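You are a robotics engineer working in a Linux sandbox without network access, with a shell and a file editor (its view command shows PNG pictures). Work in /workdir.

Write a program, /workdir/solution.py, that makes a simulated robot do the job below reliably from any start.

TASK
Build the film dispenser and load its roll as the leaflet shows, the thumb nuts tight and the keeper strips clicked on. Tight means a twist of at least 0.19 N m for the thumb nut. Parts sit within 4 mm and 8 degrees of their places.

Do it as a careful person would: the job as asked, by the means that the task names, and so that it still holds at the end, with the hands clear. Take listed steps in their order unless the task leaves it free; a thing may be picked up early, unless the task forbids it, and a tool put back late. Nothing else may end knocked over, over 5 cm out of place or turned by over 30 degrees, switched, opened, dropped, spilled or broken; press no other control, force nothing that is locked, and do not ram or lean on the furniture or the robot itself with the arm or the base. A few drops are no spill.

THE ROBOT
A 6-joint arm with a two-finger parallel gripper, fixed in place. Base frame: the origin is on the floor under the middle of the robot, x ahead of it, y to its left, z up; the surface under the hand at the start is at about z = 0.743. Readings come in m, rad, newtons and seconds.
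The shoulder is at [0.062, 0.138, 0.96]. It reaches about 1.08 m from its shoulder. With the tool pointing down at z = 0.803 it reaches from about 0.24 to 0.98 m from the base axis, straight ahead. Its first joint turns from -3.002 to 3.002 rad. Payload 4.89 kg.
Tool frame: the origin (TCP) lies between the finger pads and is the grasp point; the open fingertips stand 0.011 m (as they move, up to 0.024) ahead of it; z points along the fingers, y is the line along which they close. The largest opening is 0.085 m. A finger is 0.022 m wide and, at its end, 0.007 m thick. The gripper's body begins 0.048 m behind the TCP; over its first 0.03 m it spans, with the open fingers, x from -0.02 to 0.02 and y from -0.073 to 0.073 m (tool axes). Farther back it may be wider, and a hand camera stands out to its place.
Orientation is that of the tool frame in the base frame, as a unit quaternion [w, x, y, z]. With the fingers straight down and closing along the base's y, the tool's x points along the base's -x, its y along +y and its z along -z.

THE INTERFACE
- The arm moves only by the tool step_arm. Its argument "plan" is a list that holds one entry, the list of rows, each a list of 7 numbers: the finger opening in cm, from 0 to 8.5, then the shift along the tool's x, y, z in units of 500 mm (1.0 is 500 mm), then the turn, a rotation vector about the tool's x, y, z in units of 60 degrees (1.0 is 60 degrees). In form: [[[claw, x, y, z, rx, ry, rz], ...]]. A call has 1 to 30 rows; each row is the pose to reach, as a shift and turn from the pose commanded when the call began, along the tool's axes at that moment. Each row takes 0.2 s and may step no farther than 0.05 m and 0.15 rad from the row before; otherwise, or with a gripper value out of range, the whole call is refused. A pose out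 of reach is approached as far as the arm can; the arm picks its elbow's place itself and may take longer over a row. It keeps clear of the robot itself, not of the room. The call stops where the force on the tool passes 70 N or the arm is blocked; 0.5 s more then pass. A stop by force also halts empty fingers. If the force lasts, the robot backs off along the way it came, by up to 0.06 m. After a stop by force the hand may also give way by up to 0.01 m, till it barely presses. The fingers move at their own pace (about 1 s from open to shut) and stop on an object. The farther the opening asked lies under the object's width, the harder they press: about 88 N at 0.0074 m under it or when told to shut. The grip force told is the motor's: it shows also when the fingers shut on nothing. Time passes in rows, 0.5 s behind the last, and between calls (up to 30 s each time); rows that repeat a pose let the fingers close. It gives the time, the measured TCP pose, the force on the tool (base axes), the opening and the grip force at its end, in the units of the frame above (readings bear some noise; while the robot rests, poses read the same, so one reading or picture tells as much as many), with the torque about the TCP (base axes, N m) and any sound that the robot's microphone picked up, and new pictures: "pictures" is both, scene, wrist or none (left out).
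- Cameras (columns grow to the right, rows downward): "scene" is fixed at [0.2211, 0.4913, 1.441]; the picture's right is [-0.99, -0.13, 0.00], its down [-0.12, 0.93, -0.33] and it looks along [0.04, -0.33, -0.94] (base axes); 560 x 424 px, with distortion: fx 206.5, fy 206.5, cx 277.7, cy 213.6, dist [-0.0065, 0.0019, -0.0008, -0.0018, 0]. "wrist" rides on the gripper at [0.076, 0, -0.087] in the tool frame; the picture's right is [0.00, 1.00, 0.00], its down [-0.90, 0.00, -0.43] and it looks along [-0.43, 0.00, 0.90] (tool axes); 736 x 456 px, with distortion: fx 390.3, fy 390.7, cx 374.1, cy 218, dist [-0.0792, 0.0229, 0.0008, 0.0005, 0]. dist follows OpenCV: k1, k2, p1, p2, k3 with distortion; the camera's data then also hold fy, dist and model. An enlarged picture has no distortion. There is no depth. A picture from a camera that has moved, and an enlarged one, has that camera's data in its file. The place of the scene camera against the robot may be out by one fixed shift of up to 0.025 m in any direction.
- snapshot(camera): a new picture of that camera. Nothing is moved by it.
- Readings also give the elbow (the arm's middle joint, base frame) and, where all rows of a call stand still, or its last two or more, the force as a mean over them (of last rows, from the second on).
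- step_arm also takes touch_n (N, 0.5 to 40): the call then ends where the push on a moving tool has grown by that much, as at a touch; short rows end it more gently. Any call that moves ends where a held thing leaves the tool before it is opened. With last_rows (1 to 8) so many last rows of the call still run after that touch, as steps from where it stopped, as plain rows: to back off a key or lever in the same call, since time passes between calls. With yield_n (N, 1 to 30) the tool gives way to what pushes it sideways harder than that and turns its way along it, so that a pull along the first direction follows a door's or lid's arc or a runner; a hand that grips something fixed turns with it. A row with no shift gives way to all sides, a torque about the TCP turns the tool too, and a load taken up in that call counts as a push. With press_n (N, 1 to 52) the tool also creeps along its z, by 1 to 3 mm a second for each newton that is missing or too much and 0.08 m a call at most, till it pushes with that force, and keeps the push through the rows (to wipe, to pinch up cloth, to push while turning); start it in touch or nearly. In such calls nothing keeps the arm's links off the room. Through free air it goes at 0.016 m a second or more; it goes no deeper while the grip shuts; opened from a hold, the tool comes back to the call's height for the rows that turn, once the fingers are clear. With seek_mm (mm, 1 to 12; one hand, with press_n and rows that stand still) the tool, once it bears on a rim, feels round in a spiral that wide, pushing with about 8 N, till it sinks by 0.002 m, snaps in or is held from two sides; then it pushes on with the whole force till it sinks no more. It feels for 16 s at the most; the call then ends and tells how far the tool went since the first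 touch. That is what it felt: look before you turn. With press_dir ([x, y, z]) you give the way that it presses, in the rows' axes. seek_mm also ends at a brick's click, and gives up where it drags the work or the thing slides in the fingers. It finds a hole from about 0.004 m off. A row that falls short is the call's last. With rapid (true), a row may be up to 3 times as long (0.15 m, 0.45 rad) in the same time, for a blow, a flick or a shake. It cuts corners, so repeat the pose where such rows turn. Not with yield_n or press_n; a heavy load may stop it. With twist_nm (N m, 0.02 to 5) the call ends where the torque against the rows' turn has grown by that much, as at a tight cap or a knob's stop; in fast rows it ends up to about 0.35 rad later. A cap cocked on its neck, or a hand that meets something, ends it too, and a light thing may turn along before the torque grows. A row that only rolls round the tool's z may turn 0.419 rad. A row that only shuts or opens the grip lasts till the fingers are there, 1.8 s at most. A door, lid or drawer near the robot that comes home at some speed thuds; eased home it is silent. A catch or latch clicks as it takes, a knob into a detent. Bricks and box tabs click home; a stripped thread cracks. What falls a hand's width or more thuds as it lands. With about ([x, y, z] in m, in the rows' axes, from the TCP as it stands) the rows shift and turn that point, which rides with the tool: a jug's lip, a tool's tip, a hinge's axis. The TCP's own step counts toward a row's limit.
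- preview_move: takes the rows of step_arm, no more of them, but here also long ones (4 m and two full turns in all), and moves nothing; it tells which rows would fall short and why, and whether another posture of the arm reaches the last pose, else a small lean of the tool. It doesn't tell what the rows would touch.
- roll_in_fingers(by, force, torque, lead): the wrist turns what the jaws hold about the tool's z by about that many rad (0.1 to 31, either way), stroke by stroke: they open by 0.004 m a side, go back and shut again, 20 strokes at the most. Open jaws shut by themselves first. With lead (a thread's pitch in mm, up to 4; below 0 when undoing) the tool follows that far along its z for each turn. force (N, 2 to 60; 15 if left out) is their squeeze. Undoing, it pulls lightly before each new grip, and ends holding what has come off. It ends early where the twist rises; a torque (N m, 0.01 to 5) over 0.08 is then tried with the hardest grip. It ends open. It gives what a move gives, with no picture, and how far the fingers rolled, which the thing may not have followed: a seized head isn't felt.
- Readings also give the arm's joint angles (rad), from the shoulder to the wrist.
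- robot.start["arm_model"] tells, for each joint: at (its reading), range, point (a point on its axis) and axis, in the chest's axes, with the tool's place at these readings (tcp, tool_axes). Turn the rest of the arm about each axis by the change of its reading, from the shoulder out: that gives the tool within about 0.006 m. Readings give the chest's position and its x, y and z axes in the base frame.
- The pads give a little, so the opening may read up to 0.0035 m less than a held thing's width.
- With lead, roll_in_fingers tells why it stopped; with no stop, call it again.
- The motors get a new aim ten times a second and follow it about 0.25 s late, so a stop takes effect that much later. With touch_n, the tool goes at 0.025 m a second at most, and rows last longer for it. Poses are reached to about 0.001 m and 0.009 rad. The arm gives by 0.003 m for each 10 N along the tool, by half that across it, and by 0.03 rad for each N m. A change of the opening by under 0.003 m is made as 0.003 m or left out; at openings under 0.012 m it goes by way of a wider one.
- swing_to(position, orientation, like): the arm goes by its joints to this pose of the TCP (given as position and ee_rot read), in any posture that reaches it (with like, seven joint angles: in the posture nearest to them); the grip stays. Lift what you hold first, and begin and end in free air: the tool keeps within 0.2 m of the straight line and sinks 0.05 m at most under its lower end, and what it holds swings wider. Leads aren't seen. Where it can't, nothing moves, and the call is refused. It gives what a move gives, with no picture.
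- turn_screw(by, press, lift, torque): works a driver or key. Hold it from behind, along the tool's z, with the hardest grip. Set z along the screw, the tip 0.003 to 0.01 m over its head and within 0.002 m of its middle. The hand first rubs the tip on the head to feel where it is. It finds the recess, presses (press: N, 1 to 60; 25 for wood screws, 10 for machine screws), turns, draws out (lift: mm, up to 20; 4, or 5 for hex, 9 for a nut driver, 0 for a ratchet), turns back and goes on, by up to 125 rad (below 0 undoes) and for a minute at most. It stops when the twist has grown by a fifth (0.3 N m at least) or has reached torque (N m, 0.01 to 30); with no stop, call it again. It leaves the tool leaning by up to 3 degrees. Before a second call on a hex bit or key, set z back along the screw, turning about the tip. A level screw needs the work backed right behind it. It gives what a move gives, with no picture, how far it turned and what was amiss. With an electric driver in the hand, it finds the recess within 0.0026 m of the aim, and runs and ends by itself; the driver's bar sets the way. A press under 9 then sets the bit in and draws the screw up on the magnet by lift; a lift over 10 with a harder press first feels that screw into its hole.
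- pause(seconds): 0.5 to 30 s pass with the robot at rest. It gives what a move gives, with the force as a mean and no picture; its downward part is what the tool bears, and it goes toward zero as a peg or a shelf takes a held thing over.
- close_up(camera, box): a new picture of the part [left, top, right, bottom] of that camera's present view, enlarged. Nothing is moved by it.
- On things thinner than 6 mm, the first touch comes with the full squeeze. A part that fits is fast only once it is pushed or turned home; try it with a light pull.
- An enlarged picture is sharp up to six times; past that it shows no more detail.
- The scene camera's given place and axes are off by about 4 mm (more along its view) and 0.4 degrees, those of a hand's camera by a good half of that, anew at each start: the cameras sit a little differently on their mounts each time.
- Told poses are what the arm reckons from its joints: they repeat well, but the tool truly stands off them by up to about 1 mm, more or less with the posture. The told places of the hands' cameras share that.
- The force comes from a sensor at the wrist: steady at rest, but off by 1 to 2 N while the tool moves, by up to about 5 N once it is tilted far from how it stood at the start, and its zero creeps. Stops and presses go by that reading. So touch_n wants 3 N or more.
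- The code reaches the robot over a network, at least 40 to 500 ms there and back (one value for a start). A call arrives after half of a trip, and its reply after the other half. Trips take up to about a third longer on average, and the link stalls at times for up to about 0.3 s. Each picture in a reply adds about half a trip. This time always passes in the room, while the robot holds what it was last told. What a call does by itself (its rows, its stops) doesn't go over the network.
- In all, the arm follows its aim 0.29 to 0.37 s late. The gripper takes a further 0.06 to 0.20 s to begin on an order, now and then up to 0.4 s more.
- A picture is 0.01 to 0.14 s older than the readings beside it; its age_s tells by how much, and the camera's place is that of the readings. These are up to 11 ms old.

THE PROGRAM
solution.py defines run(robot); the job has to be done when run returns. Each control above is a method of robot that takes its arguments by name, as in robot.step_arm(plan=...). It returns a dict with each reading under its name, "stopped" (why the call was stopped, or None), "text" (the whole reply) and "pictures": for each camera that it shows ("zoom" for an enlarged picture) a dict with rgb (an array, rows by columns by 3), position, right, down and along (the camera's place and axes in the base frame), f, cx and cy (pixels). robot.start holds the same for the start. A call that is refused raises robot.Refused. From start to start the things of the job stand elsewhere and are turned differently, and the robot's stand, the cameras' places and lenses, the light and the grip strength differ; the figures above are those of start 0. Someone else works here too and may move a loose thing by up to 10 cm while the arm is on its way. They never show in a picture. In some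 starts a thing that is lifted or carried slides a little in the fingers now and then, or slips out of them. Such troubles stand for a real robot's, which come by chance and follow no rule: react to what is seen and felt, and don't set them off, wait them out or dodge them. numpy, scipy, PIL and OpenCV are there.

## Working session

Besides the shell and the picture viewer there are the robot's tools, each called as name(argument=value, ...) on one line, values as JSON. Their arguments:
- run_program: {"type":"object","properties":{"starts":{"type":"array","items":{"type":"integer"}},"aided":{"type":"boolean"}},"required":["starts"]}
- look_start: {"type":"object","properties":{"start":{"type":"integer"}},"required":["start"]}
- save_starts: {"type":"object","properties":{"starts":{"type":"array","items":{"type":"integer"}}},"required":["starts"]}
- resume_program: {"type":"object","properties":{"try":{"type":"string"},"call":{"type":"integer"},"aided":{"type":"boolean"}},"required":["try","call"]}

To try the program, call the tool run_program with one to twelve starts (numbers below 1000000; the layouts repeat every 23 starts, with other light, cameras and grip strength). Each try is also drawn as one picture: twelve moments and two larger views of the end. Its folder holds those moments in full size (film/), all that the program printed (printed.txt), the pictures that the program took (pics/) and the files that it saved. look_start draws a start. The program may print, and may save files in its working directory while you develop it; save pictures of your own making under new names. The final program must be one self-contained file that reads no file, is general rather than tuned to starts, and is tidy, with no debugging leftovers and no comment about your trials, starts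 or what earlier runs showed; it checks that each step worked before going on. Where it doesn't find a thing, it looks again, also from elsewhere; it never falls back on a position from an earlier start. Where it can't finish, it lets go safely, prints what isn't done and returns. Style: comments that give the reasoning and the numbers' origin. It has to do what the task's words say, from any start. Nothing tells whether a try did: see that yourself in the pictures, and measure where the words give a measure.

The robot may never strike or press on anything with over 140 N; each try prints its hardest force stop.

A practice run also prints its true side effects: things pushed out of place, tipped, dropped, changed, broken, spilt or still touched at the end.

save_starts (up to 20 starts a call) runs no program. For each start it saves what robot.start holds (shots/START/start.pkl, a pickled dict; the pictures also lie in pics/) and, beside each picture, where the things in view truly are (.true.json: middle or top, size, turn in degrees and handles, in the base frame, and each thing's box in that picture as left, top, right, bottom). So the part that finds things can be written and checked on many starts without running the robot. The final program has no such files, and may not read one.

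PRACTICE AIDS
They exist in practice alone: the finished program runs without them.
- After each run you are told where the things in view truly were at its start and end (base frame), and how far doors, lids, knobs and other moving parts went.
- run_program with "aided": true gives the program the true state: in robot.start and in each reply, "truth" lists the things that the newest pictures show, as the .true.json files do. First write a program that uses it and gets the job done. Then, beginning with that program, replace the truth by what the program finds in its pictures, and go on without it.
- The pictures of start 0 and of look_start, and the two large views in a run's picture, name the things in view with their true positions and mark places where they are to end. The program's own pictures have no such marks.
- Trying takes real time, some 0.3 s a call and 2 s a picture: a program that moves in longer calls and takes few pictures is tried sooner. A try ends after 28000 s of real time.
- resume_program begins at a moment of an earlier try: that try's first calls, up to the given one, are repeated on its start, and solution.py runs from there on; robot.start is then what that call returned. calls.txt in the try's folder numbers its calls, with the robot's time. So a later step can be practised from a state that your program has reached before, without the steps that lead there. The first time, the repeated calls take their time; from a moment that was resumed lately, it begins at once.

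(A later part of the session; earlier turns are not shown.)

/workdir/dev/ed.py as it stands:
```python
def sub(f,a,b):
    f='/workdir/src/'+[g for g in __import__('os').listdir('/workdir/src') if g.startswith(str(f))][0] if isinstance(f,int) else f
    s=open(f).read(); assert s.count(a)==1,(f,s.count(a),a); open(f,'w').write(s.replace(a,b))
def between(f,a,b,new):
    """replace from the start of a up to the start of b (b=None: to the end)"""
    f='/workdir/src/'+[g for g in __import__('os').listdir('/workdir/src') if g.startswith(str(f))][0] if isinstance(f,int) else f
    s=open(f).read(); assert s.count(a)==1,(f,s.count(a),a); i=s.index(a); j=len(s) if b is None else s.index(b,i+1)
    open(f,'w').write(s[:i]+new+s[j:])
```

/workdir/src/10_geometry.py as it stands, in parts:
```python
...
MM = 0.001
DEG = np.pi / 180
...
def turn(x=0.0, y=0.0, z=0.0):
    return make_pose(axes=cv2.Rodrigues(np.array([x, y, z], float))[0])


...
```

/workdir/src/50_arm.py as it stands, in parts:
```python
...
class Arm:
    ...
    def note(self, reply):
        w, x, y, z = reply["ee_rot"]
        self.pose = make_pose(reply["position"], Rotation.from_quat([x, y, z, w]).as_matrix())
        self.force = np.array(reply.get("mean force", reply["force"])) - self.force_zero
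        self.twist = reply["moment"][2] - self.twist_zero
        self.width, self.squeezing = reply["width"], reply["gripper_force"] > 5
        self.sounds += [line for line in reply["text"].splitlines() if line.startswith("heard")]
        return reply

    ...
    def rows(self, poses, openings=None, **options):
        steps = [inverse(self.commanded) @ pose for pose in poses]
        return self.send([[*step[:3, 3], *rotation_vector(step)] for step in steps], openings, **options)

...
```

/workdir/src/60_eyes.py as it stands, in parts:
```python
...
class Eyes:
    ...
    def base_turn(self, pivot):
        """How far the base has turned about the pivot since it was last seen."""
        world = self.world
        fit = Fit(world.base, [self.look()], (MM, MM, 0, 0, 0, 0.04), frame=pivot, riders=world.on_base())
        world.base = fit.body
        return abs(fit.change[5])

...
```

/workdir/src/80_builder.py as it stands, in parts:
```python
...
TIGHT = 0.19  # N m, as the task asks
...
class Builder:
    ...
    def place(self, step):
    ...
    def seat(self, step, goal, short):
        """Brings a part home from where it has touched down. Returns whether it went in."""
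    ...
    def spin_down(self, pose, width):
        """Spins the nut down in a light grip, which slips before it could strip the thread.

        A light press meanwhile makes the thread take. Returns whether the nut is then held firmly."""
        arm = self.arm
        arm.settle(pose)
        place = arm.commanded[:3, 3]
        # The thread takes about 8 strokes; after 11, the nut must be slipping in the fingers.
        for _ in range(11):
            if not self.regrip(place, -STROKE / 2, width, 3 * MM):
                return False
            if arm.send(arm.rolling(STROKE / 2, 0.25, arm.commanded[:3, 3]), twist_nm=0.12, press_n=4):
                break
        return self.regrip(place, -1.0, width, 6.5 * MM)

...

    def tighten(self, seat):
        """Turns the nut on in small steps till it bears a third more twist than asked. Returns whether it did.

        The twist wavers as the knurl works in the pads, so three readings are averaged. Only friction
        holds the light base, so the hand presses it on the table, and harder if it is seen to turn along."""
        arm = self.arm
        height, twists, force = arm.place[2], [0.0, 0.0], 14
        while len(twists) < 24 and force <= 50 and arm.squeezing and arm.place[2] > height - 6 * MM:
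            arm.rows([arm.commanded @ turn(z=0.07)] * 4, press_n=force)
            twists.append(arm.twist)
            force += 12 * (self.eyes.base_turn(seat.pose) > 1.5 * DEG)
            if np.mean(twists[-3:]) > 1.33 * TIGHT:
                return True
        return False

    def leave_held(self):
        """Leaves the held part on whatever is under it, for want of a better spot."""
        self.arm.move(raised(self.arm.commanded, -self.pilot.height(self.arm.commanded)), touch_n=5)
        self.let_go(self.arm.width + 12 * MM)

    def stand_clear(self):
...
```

```bash
cd /workdir; python3 - <<'E'
exec(open('dev/ed.py').read())
between(80,'    def tighten(self, seat):','    def leave_held(','''    def tighten(self, seat):
        """Turns the nut on in steps of 4 degrees till it is tight. Returns whether it is.

        The twist wavers as the knurl works in the pads, so three readings are averaged, and once they
        pass the mark, four more steps add about 0.15 N m. Only friction holds the light base, so the
        hand presses it on the table as hard as the grip allows, and harder if it still turns along."""
        arm = self.arm
        height, force, twists, steps_past_mark = arm.place[2], 0.35 * arm.grip_force, [0.0, 0.0], 0
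        while steps_past_mark <= 4 and len(twists) < 26 and arm.squeezing and arm.place[2] > height - 6 * MM:
            arm.rows([arm.commanded @ turn(z=4 * DEG)] * 4, press_n=force)
            twists.append(arm.twist)
            if steps_past_mark or np.mean(twists[-3:]) > 1.15 * TIGHT:
                steps_past_mark += 1
            if self.eyes.base_turn(seat.pose) > 1.5 * DEG:
                force += 10
                if steps_past_mark or force > 52:
                    break
        return steps_past_mark > 0

''')
sub(80,'twist_nm=0.12, press_n=4','twist_nm=0.12, press_n=6')
sub(80,'width, 6.5 * MM)','width, 7.5 * MM)')
sub(50,'''        self.width, self.squeezing = reply["width"], reply["gripper_force"] > 5
''','''        self.width, self.grip_force = reply["width"], reply["gripper_force"]
        self.squeezing = self.grip_force > 5
''')
E
awk '/front roller: done/{f=1} f' runs/036_start240/log.txt | grep -v "fit \|ends " | head -40 | cut -c1-170
```

```text
[616 1333s] PRINT front roller: done
[616 1333s]  grip bar [825.7 173.1 758.8] r 0.78 cost 5.0 fits 0 lean 0 roll 0.9 open+18 t 6.3
[616 1333s]  grip bar [800.3 117.5 750. ] r 0.75 cost 4.1 fits 0 lean 0 roll 0.7 open+18 t 4.6
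[621 1352s]  grip bar [800.5 116.9 751.2] r 0.75 cost 4.1 fits 0 lean 0 roll 0.7 open+18 t 4.8
[629 1372s]    step_arm {'touch_n': 6} [776.6 139.4 772.9] F [ 0.3  0.3 -0.4] Mz -0.01 w 0.0315 0.0 []
[636 1391s]    step_arm {'touch_n': 4.5} [519.5 675.8 772.9] F [ 0.3  0.  -1. ] Mz 0.01 w 0.0137 69.2 ['stopped in row 11: the force on the tool changed by as much as was
[636 1391s]  lower short 1.0
[638 1394s]  grip bar [536.2 704.2 750.8] r 0.85 cost 4.0 fits 0 lean 0 roll -0.2 open+18 t 2.6
[638 1394s]  grip bar [825.4 173.3 759.1] r 0.78 cost 5.3 fits 0 lean 0 roll 0.9 open+18 t 6.5
[643 1409s]  grip bar [536.3 703.4 751.3] r 0.85 cost 4.0 fits 0 lean 0 roll -0.2 open+18 t 2.4
[650 1424s]    step_arm {'touch_n': 6} [520.3 676.  772.2] F [ 0.3 -0.4 -1.1] Mz 0.01 w 0.0319 0.0 []
[658 1438s]    step_arm {'touch_n': 4.5} [522.4 674.8 772.4] F [-0.5 -0.5 -0.8] Mz 0.01 w 0.0137 77.3 ['stopped in row 12: the force on the tool changed by as much as was
[658 1438s]  lower short 0.5
[660 1442s]  grip bar [538.6 702.6 750.8] r 0.85 cost 4.0 fits 0 lean 0 roll -0.2 open+18 t 2.5
[660 1442s]  grip bar [825.4 173.3 759.1] r 0.78 cost 5.3 fits 0 lean 0 roll 0.9 open+18 t 6.1
[665 1456s]  grip bar [538.6 701.8 751.4] r 0.85 cost 4.0 fits 0 lean 0 roll -0.2 open+18 t 2.4
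[670 1469s]    step_arm {'touch_n': 6} [522.6 674.2 772. ] F [ 0.4 -0.6 -0.8] Mz 0.01 w 0.0315 0.0 []
[678 1482s]    step_arm {'touch_n': 4.5} [524.6 673.6 772.1] F [ 0.9 -0.1  1.2] Mz 0.01 w 0.0137 69.8 ['stopped in row 11: the force on the tool changed by as much as was
[678 1482s]  lower short 0.2
[680 1486s]  grip bar [541.2 700.8 750.8] r 0.85 cost 4.0 fits 0 lean 0 roll -0.2 open+18 t 2.5
[680 1486s]  grip bar [825.4 173.3 759.1] r 0.78 cost 5.3 fits 0 lean 0 roll 0.9 open+18 t 6.4
[685 1501s]  grip bar [541.3 700.8 751.1] r 0.85 cost 4.0 fits 0 lean 0 roll -0.2 open+18 t 2.6
[690 1514s]    step_arm {'touch_n': 6} [525.6 673.2 772.7] F [ 0.6 -0.8 -0.5] Mz 0.0 w 0.0319 0.1 []
[695 1523s]    step_arm {'touch_n': 4.5} [527.9 671.6 772.8] F [ 0.9 -0.1 -0.2] Mz 0.02 w 0.0137 60.8 ['stopped in row 12: the force on the tool changed by as much as was
[695 1523s]  lower short 0.9
[697 1527s]  grip bar [543.4 699.3 750.8] r 0.85 cost 4.0 fits 0 lean 0 roll -0.2 open+18 t 2.4
[697 1527s]  grip bar [825.4 173.3 759.1] r 0.78 cost 5.3 fits 0 lean 0 roll 0.9 open+18 t 6.1
[702 1541s]  grip bar [544.2 698.9 751. ] r 0.85 cost 4.0 fits 0 lean 0 roll -0.3 open+18 t 2.5
[710 1558s]    step_arm {'touch_n': 6} [527.6 671.2 772.3] F [ 0.4  0.2 -0.5] Mz 0.05 w 0.0319 0.0 []
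[715 1568s]    step_arm {'touch_n': 4.5} [529.2 669.7 772.2] F [ 1.  -0.8 -0.4] Mz 0.02 w 0.0137 60.4 ['stopped in row 12: the force on the tool changed by as much as was
[715 1568s]  lower short 0.3
[717 1571s]  grip bar [546.1 697.4 750.8] r 0.85 cost 4.0 fits 0 lean 0 roll -0.3 open+18 t 2.5
[717 1571s]  grip bar [825.4 173.3 759.1] r 0.78 cost 5.3 fits 0 lean 0 roll 0.9 open+18 t 6.2
[722 1586s]  grip bar [545.9 697.2 751. ] r 0.85 cost 4.0 fits 0 lean 0 roll -0.3 open+18 t 2.5
[727 1599s]    step_arm {'touch_n': 6} [530.2 669.3 771.8] F [ 0.5 -0.3 -0.5] Mz 0.02 w 0.0319 0.2 []
[732 1608s]    step_arm {'touch_n': 4.5} [532.9 667.9 772. ] F [-0.1 -1.6  0.8] Mz 0.05 w 0.0137 61.8 ['stopped in row 12: the force on the tool changed by as much as was
[732 1608s]  lower short 0.1
[734 1612s]  grip bar [548.7 695.6 750.8] r 0.85 cost 4.0 fits 0 lean 0 roll -0.3 open+18 t 2.5
[734 1612s]  grip bar [825.4 173.3 759.1] r 0.78 cost 5.3 fits 0 lean 0 roll 0.9 open+18 t 6.1
[739 1626s]  grip bar [549.3 695.3 751.2] r 0.85 cost 4.0 fits 0 lean 0 roll -0.3 open+18 t 2.6
```

```bash
cd /workdir; ls; ls dev src; wc -l src/*; ls runs | tail -20
```

```text
__pycache__
dev
dump.py
log.txt
pics
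runs
shots
solution.py
src
start0
dev:
bases.txt
cal.pkl
cal1.py
cal2.py
col.py
common.py
det1.py
det2.py
dims.py
drop.py
ed.py
ends.pkl
exp_common.py
hook.py
ktest.py
lay.py
lg.sh
lib.py
m1.py
m2.py
m3.py
m4.py
m5.py
maptest.py
mk.sh
mkr.sh
mont.py
nuttest.py
plan1.py
t1.py
t10.py
t11.py
t12.py
t13.py
t2.py
t3.py
t4.py
t5.py
t6.py
t7.py
t8.py
t9.py

src:
00_head.py
10_geometry.py
20_shapes.py
30_parts.py
40_camera.py
45_finding.py
50_arm.py
55_world.py
60_eyes.py
70_grips.py
80_builder.py
    17 src/00_head.py
    74 src/10_geometry.py
   177 src/20_shapes.py
   217 src/30_parts.py
   219 src/40_camera.py
   380 src/45_finding.py
   179 src/50_arm.py
   163 src/55_world.py
   306 src/60_eyes.py
   183 src/70_grips.py
   292 src/80_builder.py
  2207 total
034_start232
034_start233
034_start234
034_start235
034_start236
034_start237
035_start232
036_start240
036_start242
036_start243
036_start244
036_start247
036_start249
036_start250
036_start260
037_start247
038_start247
039_start235
040_start244
041_start235
```

```bash
cd /workdir; cat src/80_builder.py
```

```text
# --------------------------------------------------------------------------
# Building.
# --------------------------------------------------------------------------

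TIGHT = 0.19  # N m, as the task asks
STROKE = 5.2  # rad that a nut is turned in one grip, most of the last joint's range


class Builder:
    ATTEMPTS = 10

    def __init__(self, robot):
        self.robot, self.arm, self.world = robot, Arm(robot), World()
        self.pilot = Pilot(self.arm, self.world)
        self.eyes, self.planner = Eyes(robot, self.pilot), Planner(self.pilot)
        self.done, self.tight, self.failed_grips, self.grip = [], set(), [], None

    def build(self):
        self.persist("looking round", self.eyes.set_up)
        # Later work may disturb earlier work, so it is checked before the keepers lock it in, and at the end.
        locking = [step.kind for step in STEPS].index("keeper")
        for stage in (STEPS[:locking], STEPS[locking:]):
            for step in stage:
                self.complete(step)
            pictures = self.persist("checking", lambda: list(self.eyes.views_along_slots(self.world.base.middle, 0.38)))
            for step in stage:
                if {self.eyes.sees_fitted(step, picture) for picture in pictures} - {None} == {False}:
                    self.done.remove(step)
                    self.complete(step)

    def complete(self, step):
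        self.failed_grips = []
        self.persist(step.name, functools.partial(self.do, step))
        self.done.append(step)
        print(f"{step.name}: done")

    def persist(self, name, action):
        lost = None
        for _ in range(self.ATTEMPTS):
            try:
                if lost:
                    part, lost = lost, None
                    self.eyes.search(part.kind, part.middle)
                return action()
            except (Setback, self.robot.Refused) as setback:
                print(f"{name}: {setback}")
                lost = setback.part if isinstance(setback, Lost) else None
        raise Setback(f"{name}: giving up")

    def do(self, step):
        world = self.world
        if step.name not in world.fitted:
            self.bring(step)
        if step.kind == "nut" and step not in self.tight and self.screw_down(step):
            self.tight.add(step)
        pictures = self.eyes.views_along_slots(step.seat(world.base).middle, 0.33 if step.kind in RODS else 0.26)
        if not any(self.eyes.sees_fitted(step, picture) for picture in pictures):
            self.tight.discard(step)
            world.add(world.fitted.pop(step.name).moved(world.base.pose), 1.0)
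            raise Setback("it doesn't seem to be in its place")
        if step.kind == "nut" and step not in self.tight:
            raise Setback("it didn't get tight")

    def bring(self, step):
        """Gets a part into the step's seat, setting it down on the way if it needs another grip."""
        world = self.world
        for _ in range(5):
            if world.held:
                self.set_down()
            part = self.eyes.inspect(self.choose(step))
            # A keeper counts only once its click has been heard.
            if step.holds(world.base, part) and step.kind != "keeper":
                return world.enter(step)
            if self.pick(part, step).fits:
                return self.place(step)
        raise Setback("no grip was found to fit it in")

    # ---- Taking and leaving parts ----

    def choose(self, step):
        """The part to take: one that has fallen on the base and is in the way, or else the easiest."""
        world = self.world
        if not world.likeliest(step.kind):
            self.eyes.search(step.kind, world.base.place)
        parts = world.likeliest(step.kind)
        if not parts:
            self.eyes.false_leads.clear()
            raise Setback(f"no {step.kind} was found")
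        parts = [part for part in parts if clearance([part], [world.base], 0.06) < 0.06 and
                 world.floor(part.middle) > world.table] or parts
        grips = [grip for part in parts if (grip := self.planner.grip(part, step, self.failed_grips))]
        return min(grips, key=lambda grip: grip.cost).part if grips else parts[0]

    def pick(self, part, step):
        arm, world, pilot = self.arm, self.world, self.pilot
        grip = self.grip = self.planner.grip(part, step, self.failed_grips)
        if not grip:
            raise Setback(f"the {part.kind} can't be reached")
        pilot.travel(drawn_back(grip.pose, 40 * MM), grip.opening)
        seen = self.eyes.last_look(part)
        goal = seen.pose @ inverse(part.pose) @ grip.pose
        self.failed_grips.append(goal)
        arm.settle(drawn_back(goal, 30 * MM))
        arm.tare()
        if arm.move(goal, touch_n=6) and length(arm.place - goal[:3, 3]) > 2 * MM:
            arm.move(drawn_back(goal, 40 * MM), speed=0.1)
            raise Setback("the fingers met something")
        arm.settle(goal)
        arm.set_opening(grip.width - HANDLING[part.kind].squeeze * MM)
        # The pads give, so the opening may read up to 3.5 mm less than the part's width.
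        if not (arm.squeezing and max(grip.width - 4.5 * MM, MM) < arm.width < grip.width + 2.5 * MM):
            self.let_go(grip.opening)
            raise Setback(f"the fingers didn't get the {part.kind}")
        del world.loose[part]
        world.held, arm.held_width = in_hand(seen, goal), arm.width
        pilot.leg(drawn_back(goal, 22 * MM), speed=0.06)
        self.failed_grips.pop()
        return grip

    def let_go(self, opening):
        arm = self.arm
        self.world.held = None
        arm.set_opening(opening)
        arm.move(drawn_back(arm.commanded, 45 * MM), speed=0.08, rest=1)

    def lower(self, goal):
        """Lowers the held part till it rests on something. Returns how far above goal that is."""
        arm = self.arm
        arm.tare()
        arm.move(raised(arm.commanded, goal[2, 3] - arm.place[2] - 6 * MM), speed=0.014, touch_n=4.5)
        self.pilot.check_hold()
        return arm.place[2] - goal[2, 3]

    def set_down(self):
        """Puts the held part on the table, to be taken anew."""
        arm, world = self.arm, self.world
        goal = self.planner.setting_down(arm.width)
        self.pilot.travel(raised(goal, 25 * MM))
        self.lower(goal)
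        world.add(world.held.moved(goal), 0.9)
        opening = arm.width + 12 * MM
        if abs(goal[2, 1]) > 0.6:
            # The part stands on an edge between slanted pads. Loosened and drawn off level, they tip it over.
            world.held, opening = None, arm.width + 2 * MM
            arm.set_opening(opening)
            arm.move(shift(*-25 * MM * unit(goal[:2, 2])) @ arm.commanded, speed=0.03)
        self.let_go(opening)

    # ---- Fitting parts ----

    def line_up(self, step):
        """Holds the part over its seat and measures both in one picture, so that the camera's errors cancel.

        Returns the tool's pose with the part seated, and the opening for letting go."""
        arm, world, eyes = self.arm, self.world, self.eyes
        above = HANDLING[step.kind].rim * world.base.scale + 15 * MM
        measured, seat = False, step.seat(world.base)
        for _ in range(6):
            placing = self.planner.placing(step, world.held, self.grip.width)
            if not placing:
                raise Setback("it can't be fitted in this grip")
            goal = seat.pose @ placing[0]
            change = inverse(arm.pose) @ raised(goal, above)
            if measured and length(change[:3, 3]) < 4 * MM and length(rotation_vector(change)) < 0.04:
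                return goal, placing[1]
            self.pilot.travel(raised(goal, above))
            picture = eyes.look()
            held = eyes.locate_held(picture)
            measured = eyes.locate_base(picture, [held])
            if not measured:
                eyes.find_base_again()
            seat = eyes.locate_seat(step, picture, held) if measured else step.seat(world.base)
        raise Setback("it could not be lined up")

    def place(self, step):
        arm, world, how = self.arm, self.world, HANDLING[step.kind]
        scale = world.base.scale
        for _ in range(3):
            goal, opening = self.line_up(step)
            arm.settle(raised(goal, how.rim * scale + 4 * MM))
            arm.sounds.clear()
            short = self.lower(goal)
            if self.seat(step, goal, short):
                world.enter(step)
                self.let_go(opening)
                return
            self.pilot.leg(raised(goal, how.rim * scale + 15 * MM), speed=0.05)
        raise Setback("it didn't go into its place")

    def press(self, force, **options):
        arm = self.arm
        arm.rows([arm.commanded] * 4, press_n=force, press_dir=(-arm.commanded[2, :3]).tolist(), **options)
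        self.pilot.check_hold()

    def seat(self, step, goal, short):
        """Brings a part home from where it has touched down. Returns whether it went in."""
        arm, how, scale = self.arm, HANDLING[step.kind], self.world.base.scale
        if step.kind == "keeper":
            for force in (12, 26, 40, 52):
                self.press(force)
                if any("snap" in sound for sound in arm.sounds):
                    return True
            return False
        if step.kind in RODS:
            # A rod droops in the fingers, so its far end touches down early. Beside its slot it would stop 17 mm short.
            return short < 9 * MM
        found = how.rest * scale + min(6 * MM, 0.55 * (how.rim - how.rest) * scale)
        if short > found:
            self.press(8, seek_mm=3)
        if step.kind in ("post", "dish"):
            self.press(14)
        return arm.place[2] - goal[2, 3] < found

    def screw_down(self, step):
        """Screws a nut home. Returns whether it ends tight and right down on its cheek."""
        arm, seat = self.arm, step.seat(self.world.base)
        width, top = 2 * NUT.radius * seat.scale, seat.to_world((0, 0, NUT.top))
        # At this height the fingers hold the knurl all the way down.
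        pose = arm.pose_with(seat.place + (8 * seat.scale + fingertip(width)) * UP, -UP, -STROKE / 2)
        self.pilot.travel(raised(pose, 30 * MM), width + 9 * MM)
        arm.tare()
        tight = not arm.move(pose, touch_n=6) and self.spin_down(pose, width) and self.tighten(seat)
        self.let_go(width + 9 * MM)
        return tight and self.eyes.feel(top)[2] < top[2] + 2.5 * MM

    def spin_down(self, pose, width):
        """Spins the nut down in a light grip, which slips before it could strip the thread.

        A light press meanwhile makes the thread take. Returns whether the nut is then held firmly."""
        arm = self.arm
        arm.settle(pose)
        place = arm.commanded[:3, 3]
        # The thread takes about 8 strokes; after 11, the nut must be slipping in the fingers.
        for _ in range(11):
            if not self.regrip(place, -STROKE / 2, width, 3 * MM):
                return False
            if arm.send(arm.rolling(STROKE / 2, 0.25, arm.commanded[:3, 3]), twist_nm=0.12, press_n=6):
                break
        return self.regrip(place, -1.0, width, 7.5 * MM)

    def regrip(self, place, roll, width, squeeze):
        """Opens the fingers, turns them back to roll and shuts them. Returns whether they hold the nut squarely."""
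        arm = self.arm
        steps = [np.zeros(6), *arm.rolling(roll, 0.4, place)]
        openings = [width + 7 * MM] * len(steps) + [width - squeeze] * 2
        stopped = arm.send(steps + steps[-1:] * 2, openings, twist_nm=0.2)
        return not stopped and arm.squeezing and abs(arm.width - width) < 2 * MM

    def tighten(self, seat):
        """Turns the nut on in steps of 4 degrees till it is tight. Returns whether it is.

        The twist wavers as the knurl works in the pads, so three readings are averaged, and once they
        pass the mark, four more steps add about 0.15 N m. Only friction holds the light base, so the
        hand presses it on the table as hard as the grip allows, and harder if it still turns along."""
        arm = self.arm
        height, force, twists, steps_past_mark = arm.place[2], 0.35 * arm.grip_force, [0.0, 0.0], 0
        while steps_past_mark <= 4 and len(twists) < 26 and arm.squeezing and arm.place[2] > height - 6 * MM:
            arm.rows([arm.commanded @ turn(z=4 * DEG)] * 4, press_n=force)
            twists.append(arm.twist)
            if steps_past_mark or np.mean(twists[-3:]) > 1.15 * TIGHT:
                steps_past_mark += 1
            if self.eyes.base_turn(seat.pose) > 1.5 * DEG:
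                force += 10
                if steps_past_mark or force > 52:
                    break
        return steps_past_mark > 0

    def leave_held(self):
        """Leaves the held part on whatever is under it, for want of a better spot."""
        self.arm.move(raised(self.arm.commanded, -self.pilot.height(self.arm.commanded)), touch_n=5)
        self.let_go(self.arm.width + 12 * MM)

    def stand_clear(self):
        """Empties the hand and takes it up, well over the dispenser's 0.1 m."""
        arm, pilot = self.arm, self.pilot
        for empty_hand in (self.set_down, self.leave_held):
            if self.world.held:
                with contextlib.suppress(Setback, self.robot.Refused):
                    empty_hand()
        arm.move(pilot.at_height(arm.commanded, max(pilot.height(arm.commanded), 0.16)), speed=0.12)


def run(robot):
    builder = Builder(robot)
    try:
        builder.build()
    except Setback as setback:
        print(setback)
    finally:
        left = [step.name for step in STEPS if step not in builder.done]
        print("Not done: " + ", ".join(left) if left else "The dispenser is built and loaded.")
        builder.stand_clear()
```

```bash
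cd /workdir; cat src/55_world.py src/70_grips.py
```

```text
# --------------------------------------------------------------------------
# What stands where, and moving about between it.
# --------------------------------------------------------------------------

TABLE_GUESS = 0.743  # as the task gives it; the fingertips feel the true height
SURE = 0.3           # sightings that a part's edges bear out score over this, mere guesses under it


class World:
    def __init__(self):
        self.base = self.rest = self.outline = None
        # Until the leaflet has been seen, anything up to its height may be in the way.
        unknown = Shape()
        unknown.box((-2, -2, 0), (2, 2, 0.29))
        self.leaflet = Body("leaflet", shift(z=TABLE_GUESS), 1.0, unknown)
        self.loose = {}    # part: how well it was seen
        self.fitted = {}   # name of the step: its part, in the base's frame
        self.held = None   # in the tool's frame

    @property
    def table(self):
        return self.base.place[2] if self.base else TABLE_GUESS

    def enter(self, step):
        self.fitted[step.name] = step.seat(self.base.at(np.eye(4)))
        self.loose = {part: seen for part, seen in self.loose.items()
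                      if self.missing()[part.kind] and not (part.kind == step.kind and step.holds(self.base, part))}

    def on_base(self):
        return [part.moved(self.base.pose) for part in self.fitted.values()]

    def floor(self, point):
        """The height of the plate or the table under this point."""
        over = (np.abs(self.base.to_own(point)[:2]) < (BASE.half_length, BASE.half_width)).all()
        return self.table + over * BASE.top * self.base.scale

    def inside_edge(self, point):
        """How far the point is inside the table's edge."""
        return cv2.pointPolygonTest(self.outline, (float(point[0]), float(point[1])), True)

    def fixed(self):
        return [body for body in (self.base, self.leaflet, *self.on_base()) if body]

    def obstacles(self, but=None):
        return [body for body in (*self.fixed(), *self.loose, self.rest) if body and body is not but]

    def missing(self):
        """How many parts of each kind are neither fitted nor held."""
        placed = [part.kind for part in (*self.fitted.values(), self.held) if part]
        return collections.Counter(step.kind for step in STEPS) - collections.Counter(placed)

    def likeliest(self, kind):
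        parts = sorted((part for part in self.loose if part.kind == kind), key=self.loose.get, reverse=True)
        return parts[:self.missing()[kind]]

    def all_found(self, *kinds):
        return all(sum(self.loose[part] > SURE for part in self.likeliest(kind)) == self.missing()[kind]
                   for kind in kinds)

    def add(self, part, quality):
        """Enters a sighting, unless a better one claims its place. Mere guesses go once they aren't needed."""
        rivals = [other for other in self.loose if same_place(part, other)]
        if all(self.loose[other] <= quality for other in rivals):
            self.loose = {other: seen for other, seen in self.loose.items() if other not in rivals}
            self.loose[part] = quality
        if self.all_found(part.kind):
            self.loose = {other: seen for other, seen in self.loose.items() if seen > SURE or other.kind != part.kind}


class Pilot:
    """Takes the hand, and what it holds, from pose to pose without touching anything."""

    def __init__(self, arm, world):
        self.arm, self.world = arm, world

    def bodies(self, pose, opening=None):
        held = [self.world.held.moved(pose)] if self.world.held else []
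        return [self.arm.hand(pose, opening), self.arm.wrist(pose), *held]

    def free(self, pose, gap, opening=None):
        return (self.arm.reaches(pose, 0.001) and self.arm.radius(pose[:3, 3]) > 0.25
                and clearance(self.bodies(pose, opening), self.world.obstacles(), gap) >= gap)

    def height(self, pose):
        """How high the lowest point of the hand and its load is over the table."""
        return min(body.bounds[0][2] for body in self.bodies(pose, 0.0)) - self.world.table

    def at_height(self, pose, height):
        """The pose brought to that height, and toward the middle of the arm's reach if that demands it."""
        pose = raised(pose, height - self.height(pose))
        for _ in range(30):
            if self.arm.reaches(pose):
                break
            pose = shift(*np.copysign(5 * MM, 0.6 - self.arm.radius(pose[:3, 3])) * self.arm.outward(pose[:3, 3])) @ pose
        return pose

    def profile(self, poses, floors, opening):
        """The least heights, none under its floor, at which these poses clear everything, or None."""
        heights = []
        for pose, floor in zip(poses, floors):
            trials = floor + np.array([0, 0.012, 0.024, 0.036, 0.05, 0.065, 0.085, 0.11, 0.15, 0.2, 0.26, 0.32])
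            heights.append(next((h for h in trials if self.free(self.at_height(pose, h), 13 * MM, opening)), None))
            if heights[-1] is None:
                return None
        # The arm lags and cuts corners, so it rises a row early, and by no more than 25 mm a row.
        rows = np.arange(len(poses))
        return (np.array(heights) - 25 * MM * np.maximum(np.abs(rows - rows[:, None]) - 1, 0)).max(1)

    def route(self, goal, opening):
        """Poses of a free way from above the tool to above goal: straight, or bent to keep low.

        A part is carried low and over the table, so that a fall would do little harm. While some
        part's place is unknown, and with an empty hand, the way is higher than any part."""
        arm, world, start = self.arm, self.world, self.arm.commanded
        low = 0.022 if world.held and world.all_found(*LIES) else 0.065
        half, span = arm.between(start, goal, [0.5])[0], (goal - start)[:3, 3] * (1, 1, 0)
        routes = []
        for bend in (0, 0.25, -0.25, 0.5, -0.5):
            corner = shift(*bend * np.cross(UP, span)) @ half
            poses = [start, *arm.way(start, corner, 0.12), *arm.way(corner, goal, 0.12)]
            if bend and world.held and world.inside_edge(corner[:3, 3]) < 0.08:
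                continue
            heights = self.profile(poses, [low if world.held else max(low, self.height(pose)) for pose in poses], opening)
            if heights is not None:
                heights[[0, -1]] = np.maximum(heights[[0, -1]], (self.height(start), self.height(goal)))
                routes.append(((heights ** 2).sum(), [self.at_height(*entry) for entry in zip(poses, heights)]))
                if not world.held or length(span) < 0.1:
                    break
        if not routes:
            raise Setback("there is no free way")
        return min(routes, key=lambda entry: entry[0])[1]

    def travel(self, goal, opening=None):
        """Goes to goal and rests there. Empty fingers go to this opening on the way."""
        arm, held = self.arm, self.world.held
        opening = None if held else opening
        first, *across = self.route(goal, opening)
        if length(first[:3, 3] - arm.commanded[:3, 3]) > 2 * MM:
            self.leg(first, speed=0.12)
        arm.opening = arm.opening if opening is None else opening
        # An empty hand goes twice as fast.
        across = across if held else across[::-2][::-1]
        if length(across[-1][:3, 3] - goal[:3, 3]) > 2 * MM:
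            self.leg(*across)
            self.leg(goal, speed=0.12, rest=2)
        else:
            self.leg(*across[:-1], goal, rest=2)
        if opening is not None and abs(arm.width - opening) > 3 * MM:
            arm.set_opening(opening)

    def leg(self, *goals, **options):
        stopped = self.arm.move(*goals, **options)
        self.check_hold()
        if stopped:
            raise Setback(f"the arm was stopped: {stopped}")

    def check_hold(self):
        held = self.world.held
        if held and (not self.arm.squeezing or self.arm.width < self.arm.held_width - 2.5 * MM):
            self.world.held = None
            raise Lost(f"the {held.kind} slipped out of the fingers", held.moved(self.arm.pose))


# --------------------------------------------------------------------------
# Choosing grips.
# --------------------------------------------------------------------------

# squeeze: how far under the part's width the fingers are sent (mm; 3 give about 25 N, 7 about 65 N).
# rim, rest: how far above its seat the part stops if it misses its place, and if it finds it
# but is not yet pressed or screwed home (the kit's mm). lean: the most that the tool may lean
# against the part while fitting it (degrees).
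Handling = collections.namedtuple("Handling", "squeeze rim rest lean")
HANDLING = {
    "cheek": Handling(7, BASE.stud_top - BASE.top, 0, 12),
    "nut": Handling(6, BASE.stud_top - BASE.top - CHEEK.foot, 7, 25),
    "roller": Handling(7, CHEEK.top - CHEEK.roller_floor + ROLLER.radius - ROLLER.pin_radius, 0, 12),
    "bar": Handling(8, CHEEK.top - CHEEK.bar_floor + BAR.radius - BAR.pin_radius, 0, 12),
    "keeper": Handling(9, KEEPER.pocket, 1.4, 0),
    "roll": Handling(3.5, 22, 0, 25),
    "post": Handling(8, BASE.socket_top - BASE.top, 2, 25),
    "dish": Handling(5, POST.top - POST.shoulder, 0, 25),
}

# cost ranks the grips; fits tells whether the part can be fitted in this grip or has to be set
# down and taken anew.
Grip = collections.namedtuple("Grip", "cost part pose width opening fits")


def pinches(part):
    """Where to pinch a part: (cost, place of the fingertips, closing direction, width, good for fitting)."""
    x, y, z = part.pose[:3, :3].T
    kind, scale = part.kind, part.scale
    if kind in RODS:
        rod, across = RODS[kind], unit(np.cross(UP, x))
        # The camera can measure a held rod only if one end is right under it, 72 mm from the TCP.
        best = rod.half_length * scale - 72 * MM
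        for way, off, tilt in itertools.product((1, -1), np.arange(-6, 5) * 12 * MM, (0, 14, -14, 28, -28)):
            if abs(best + off) < rod.half_body * scale - 12 * MM:
                closing = turn(*x * tilt * DEG)[:3, :3] @ across
                tip = part.place - way * (best + off) * x - (2.5 * MM + 0.12 * rod.radius * scale) * np.cross(x, closing)
                yield (abs(off) / 0.04 + abs(tilt) / 20, tip, way * closing, 2 * rod.radius * scale,
                       -MM < off < 0.03)
    elif kind == "cheek" and upright(part):
        tab = (CHEEK.roller_slot + CHEEK.bar_slot) / 2
        for way, along in itertools.product((1, -1), (0, tab, -tab)):
            tip = part.to_world((along, CHEEK.wall / 2 - CHEEK.half_width, CHEEK.top - 18))
            yield abs(along) / tab, tip, way * y, CHEEK.wall * scale, along == 0
    elif kind == "cheek":
        for way in (1, -1):
            yield 0, part.to_world((0, CHEEK.half_width - 18, CHEEK.foot / 2)), way * z, CHEEK.foot * scale, False
    elif kind == "keeper":
        wide, tall = 2 * KEEPER.half_width * scale, KEEPER.top * scale
        closing, wide, tall = (y, wide, tall) if abs(y[2]) < 0.7 else (z, tall, wide)
        for way, along in itertools.product((1, -1), (0, 20, -20, 45, -45)):
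            # One that has to be turned over is taken by its upper edge, which leaves the hand room to lean.
            tip = part.to_world((along, 0, KEEPER.top / 2)) + (3 * MM - tall / 2 if upright(part) else 1.5 * MM) * UP
            yield abs(along) / 40, tip, way * closing, wide, upright(part) and along == 0
    else:
        radius, height = {"nut": (NUT.radius, 4.5), "post": (POST.radius, 16), "dish": (DISH.radius, 6)}[kind]
        tip = part.to_world((0, 0, height)) if upright(part) else part.middle - 5 * MM * UP
        if abs(z[2]) > 0.7:
            closings = [unit(np.cross(z, level(angle))) for angle in np.arange(24) * 15 * DEG]
        else:
            closings = [way * unit(np.cross(z, UP)) for way in (1, -1)]
        for closing in closings:
            if 2 * radius * scale < WIDE_OPEN - 4 * MM:
                yield 0, tip, closing, 2 * radius * scale, upright(part)
            if kind == "dish" and upright(part):
                # The flat finger bridges the wall's hollow side, which makes the wall 2 mm thicker.
                wall = (DISH.radius - DISH.inner) * scale + 2 * MM
                yield 1, tip + 3 * MM * z + (radius * scale - wall / 2) * closing, closing, wall, True


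def drawn_back(pose, by):
    """The tool's pose moved up between its finger pads' planes."""
    closing = pose[:3, 1]
    return shift(*by * unit(UP - closing[2] * closing)) @ pose


def in_hand(part, tool):
    """The part in the tool's frame. A round one is spun about its axis to stand square to the fingers."""
    pose = inverse(tool) @ part.pose
    if part.kind in RODS:
        pose = pose @ turn(x=np.arctan2(pose[2, 1], -pose[2, 2]))
    elif part.kind in ROUND:
        pose = pose @ turn(z=np.arctan2(-pose[1, 0], pose[1, 1]))
    return part.at(pose)


class Planner:
    def __init__(self, pilot):
        self.pilot, self.arm, self.world = pilot, pilot.arm, pilot.world

    def room(self, pose, width, opening, but=None):
        """The hand's least gap to other things (6 mm at most) as it comes to this pose and shuts to width."""
        hands = [self.arm.hand(drawn_back(pose, by), wide) for by, wide in ((15 * MM, opening), (0, opening), (0, width))]
        return clearance([*hands, self.arm.wrist(pose)], self.world.obstacles(but), 6 * MM)

    def workable(self, pose, width):
        """Whether the arm reaches the pose and the approach to it, and stays off the table."""
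        arm = self.arm
        return (arm.reaches(pose) and arm.reaches(drawn_back(pose, 45 * MM)) and
                min(body.bounds[0][2] for body in (arm.hand(pose, width), arm.wrist(pose))) > self.world.table + 1.2 * MM)

    def placing(self, step, held, width):
        """(tool's pose in the seat's frame, opening to let go) for the best way to fit a held part, or None."""
        arm, seat = self.arm, step.seat(self.world.base).pose
        turns = {"cheek": 1, **dict.fromkeys(ROUND, 24)}.get(step.kind, 2)
        ways = [(abs(tilt) / 10, turn(z=2 * np.pi * k / turns) @ turn(x=tilt * DEG) @ inverse(held.pose))
                for k in range(turns) for tilt in ((0, 12, -12, 24, -24) if step.kind in RODS else (0,))]
        for _, way in sorted(ways, key=lambda entry: entry[0] + 0.2 * abs(arm.roll_of(seat @ entry[1]))):
            if self.workable(seat @ way, width):
                for gap, least in ((12 * MM, 3 * MM), (5 * MM, 0)):
                    if self.room(seat @ way, width, min(width + gap, WIDE_OPEN)) > least:
                        return way, min(width + gap, WIDE_OPEN)
        return None

    def grip(self, part, step, failed=()):
        """The best grip on a part for this step, or None. Grips near the failed poses rank low."""
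        options = []
        for (cost, tip, closing, width, fits), lean in itertools.product(pinches(part), (0, 12, -12, 25, -25, 36, -36, 44, -44)):
            pointing = unit(closing[2] * closing - UP)
            # A leaning finger is raised so that its lower corner, 11 mm off its middle, goes no deeper.
            pose = (make_pose(tip, np.column_stack([np.cross(closing, pointing), closing, pointing]))
                    @ shift(z=-11 * MM * abs(np.sin(lean * DEG))) @ turn(y=lean * DEG) @ shift(z=-fingertip(width)))
            if self.arm.reaches(pose):
                if part.kind in ROUND and not upright(part):
                    # The nearer to its top side it is taken, the farther the hand can turn it up.
                    cost += 10 * (1 + pose[:3, 2] @ part.pose[:3, 2])
                else:
                    cost += (lean / 20) ** 2 + abs(lean) / 20
                cost += 0.15 * abs(self.arm.roll_of(pose))
                cost += sum(1.5 * np.exp(-length(pose[:3, 3] - other[:3, 3]) / 0.02 - length(pose[:3, 1] - other[:3, 1]))
                            for other in failed)
                options.append(Grip(cost, part, pose, width, None, fits and abs(lean) <= HANDLING[part.kind].lean))
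        best = Grip(30, *[None] * 5)
        for grip in sorted(options, key=lambda grip: grip.cost):
            if grip.cost + 4 * (not grip.fits) >= best.cost or not self.workable(grip.pose, grip.width):
                continue
            tight, opening = min((max(0.0, 4 * MM - self.room(grip.pose, grip.width, opening, part)) / MM + narrow, opening)
                                 for narrow, gap in ((0, 18 * MM), (0.3, 11 * MM), (1, 6 * MM))
                                 for opening in [min(grip.width + gap, WIDE_OPEN)]
                                 if narrow == 1 or self.workable(grip.pose, opening))
            if grip.cost + tight < best.cost:
                fits = grip.fits and self.placing(step, in_hand(part, grip.pose), grip.width) is not None
                grip = grip._replace(cost=grip.cost + tight + 4 * (not fits), opening=opening, fits=fits)
                best = min(best, grip, key=lambda grip: grip.cost)
        return best if best.part else None

    def best_lie(self, width):
        """The held part on the plane z = 0, as near upright as the hand can bring it without touching that plane.

        Let go there, it falls onto the nearest face, so a part that was upside down takes two goes.
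        One that has slid up between the pads is let go a few millimetres over the plane."""
        held = self.world.held
        axis = np.eye(3)[1 if held.kind in ROUND else 0]
        for drop, tilt, way in itertools.product((MM, 15 * MM), np.arange(0, 181, 3) * DEG, (1, -1)):
            part = lying(held.kind, turn(*way * tilt * axis), held.scale)
            pose = part.pose @ inverse(held.pose)
            hand = self.arm.hand(pose, width)
            lift = max(0.0, MM - hand.bounds[0][2], 4 * MM - hand.skin[hand.to_own(hand.skin)[:, 2] < -20, 2].min())
            if pose[2, 2] < -0.5 and lift < drop:
                return part.at(raised(part.pose, lift))
        raise Setback("the part can't be set down")

    def setting_down(self, width):
        """The tool's pose that puts the held part on a free and handy spot of the table."""
        arm, world, held = self.arm, self.world, self.world.held
        resting = self.best_lie(width)
        spots = [arm.shoulder * (1, 1, 0) + radius * level(bearing(arm.outward(arm.place)) + swing * DEG) + world.table * UP
                 for radius in np.arange(0.45, 0.87, 0.04) for swing in range(-90, 91, 3)]
        spots = sorted((spot for spot in spots if world.inside_edge(spot) > 0.07), key=lambda spot: length(spot - arm.place))
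        for gap, spot in itertools.product((35 * MM, 22 * MM, 10 * MM), spots):
            if min(body.distance(spot[None])[0] for body in world.obstacles()) < gap:
                continue
            parts = [resting.moved(shift(*spot) @ turn(z=angle)) for angle in np.arange(12) * 30 * DEG]
            for part in sorted(parts, key=lambda part: abs(arm.roll_of(part.pose @ inverse(held.pose)))):
                pose = part.pose @ inverse(held.pose)
                if (arm.reaches(drawn_back(pose, 0.06), 0.02) and arm.wrist(pose).bounds[0][2] > world.table + 0.01
                        and clearance([part], world.obstacles(), gap) >= gap
                        and min(map(world.inside_edge, part.skin[::20])) > gap
                        and self.room(pose, width, width + 12 * MM) > 5 * MM):
                    return pose
        raise Setback("there is no room to set the part down")
```

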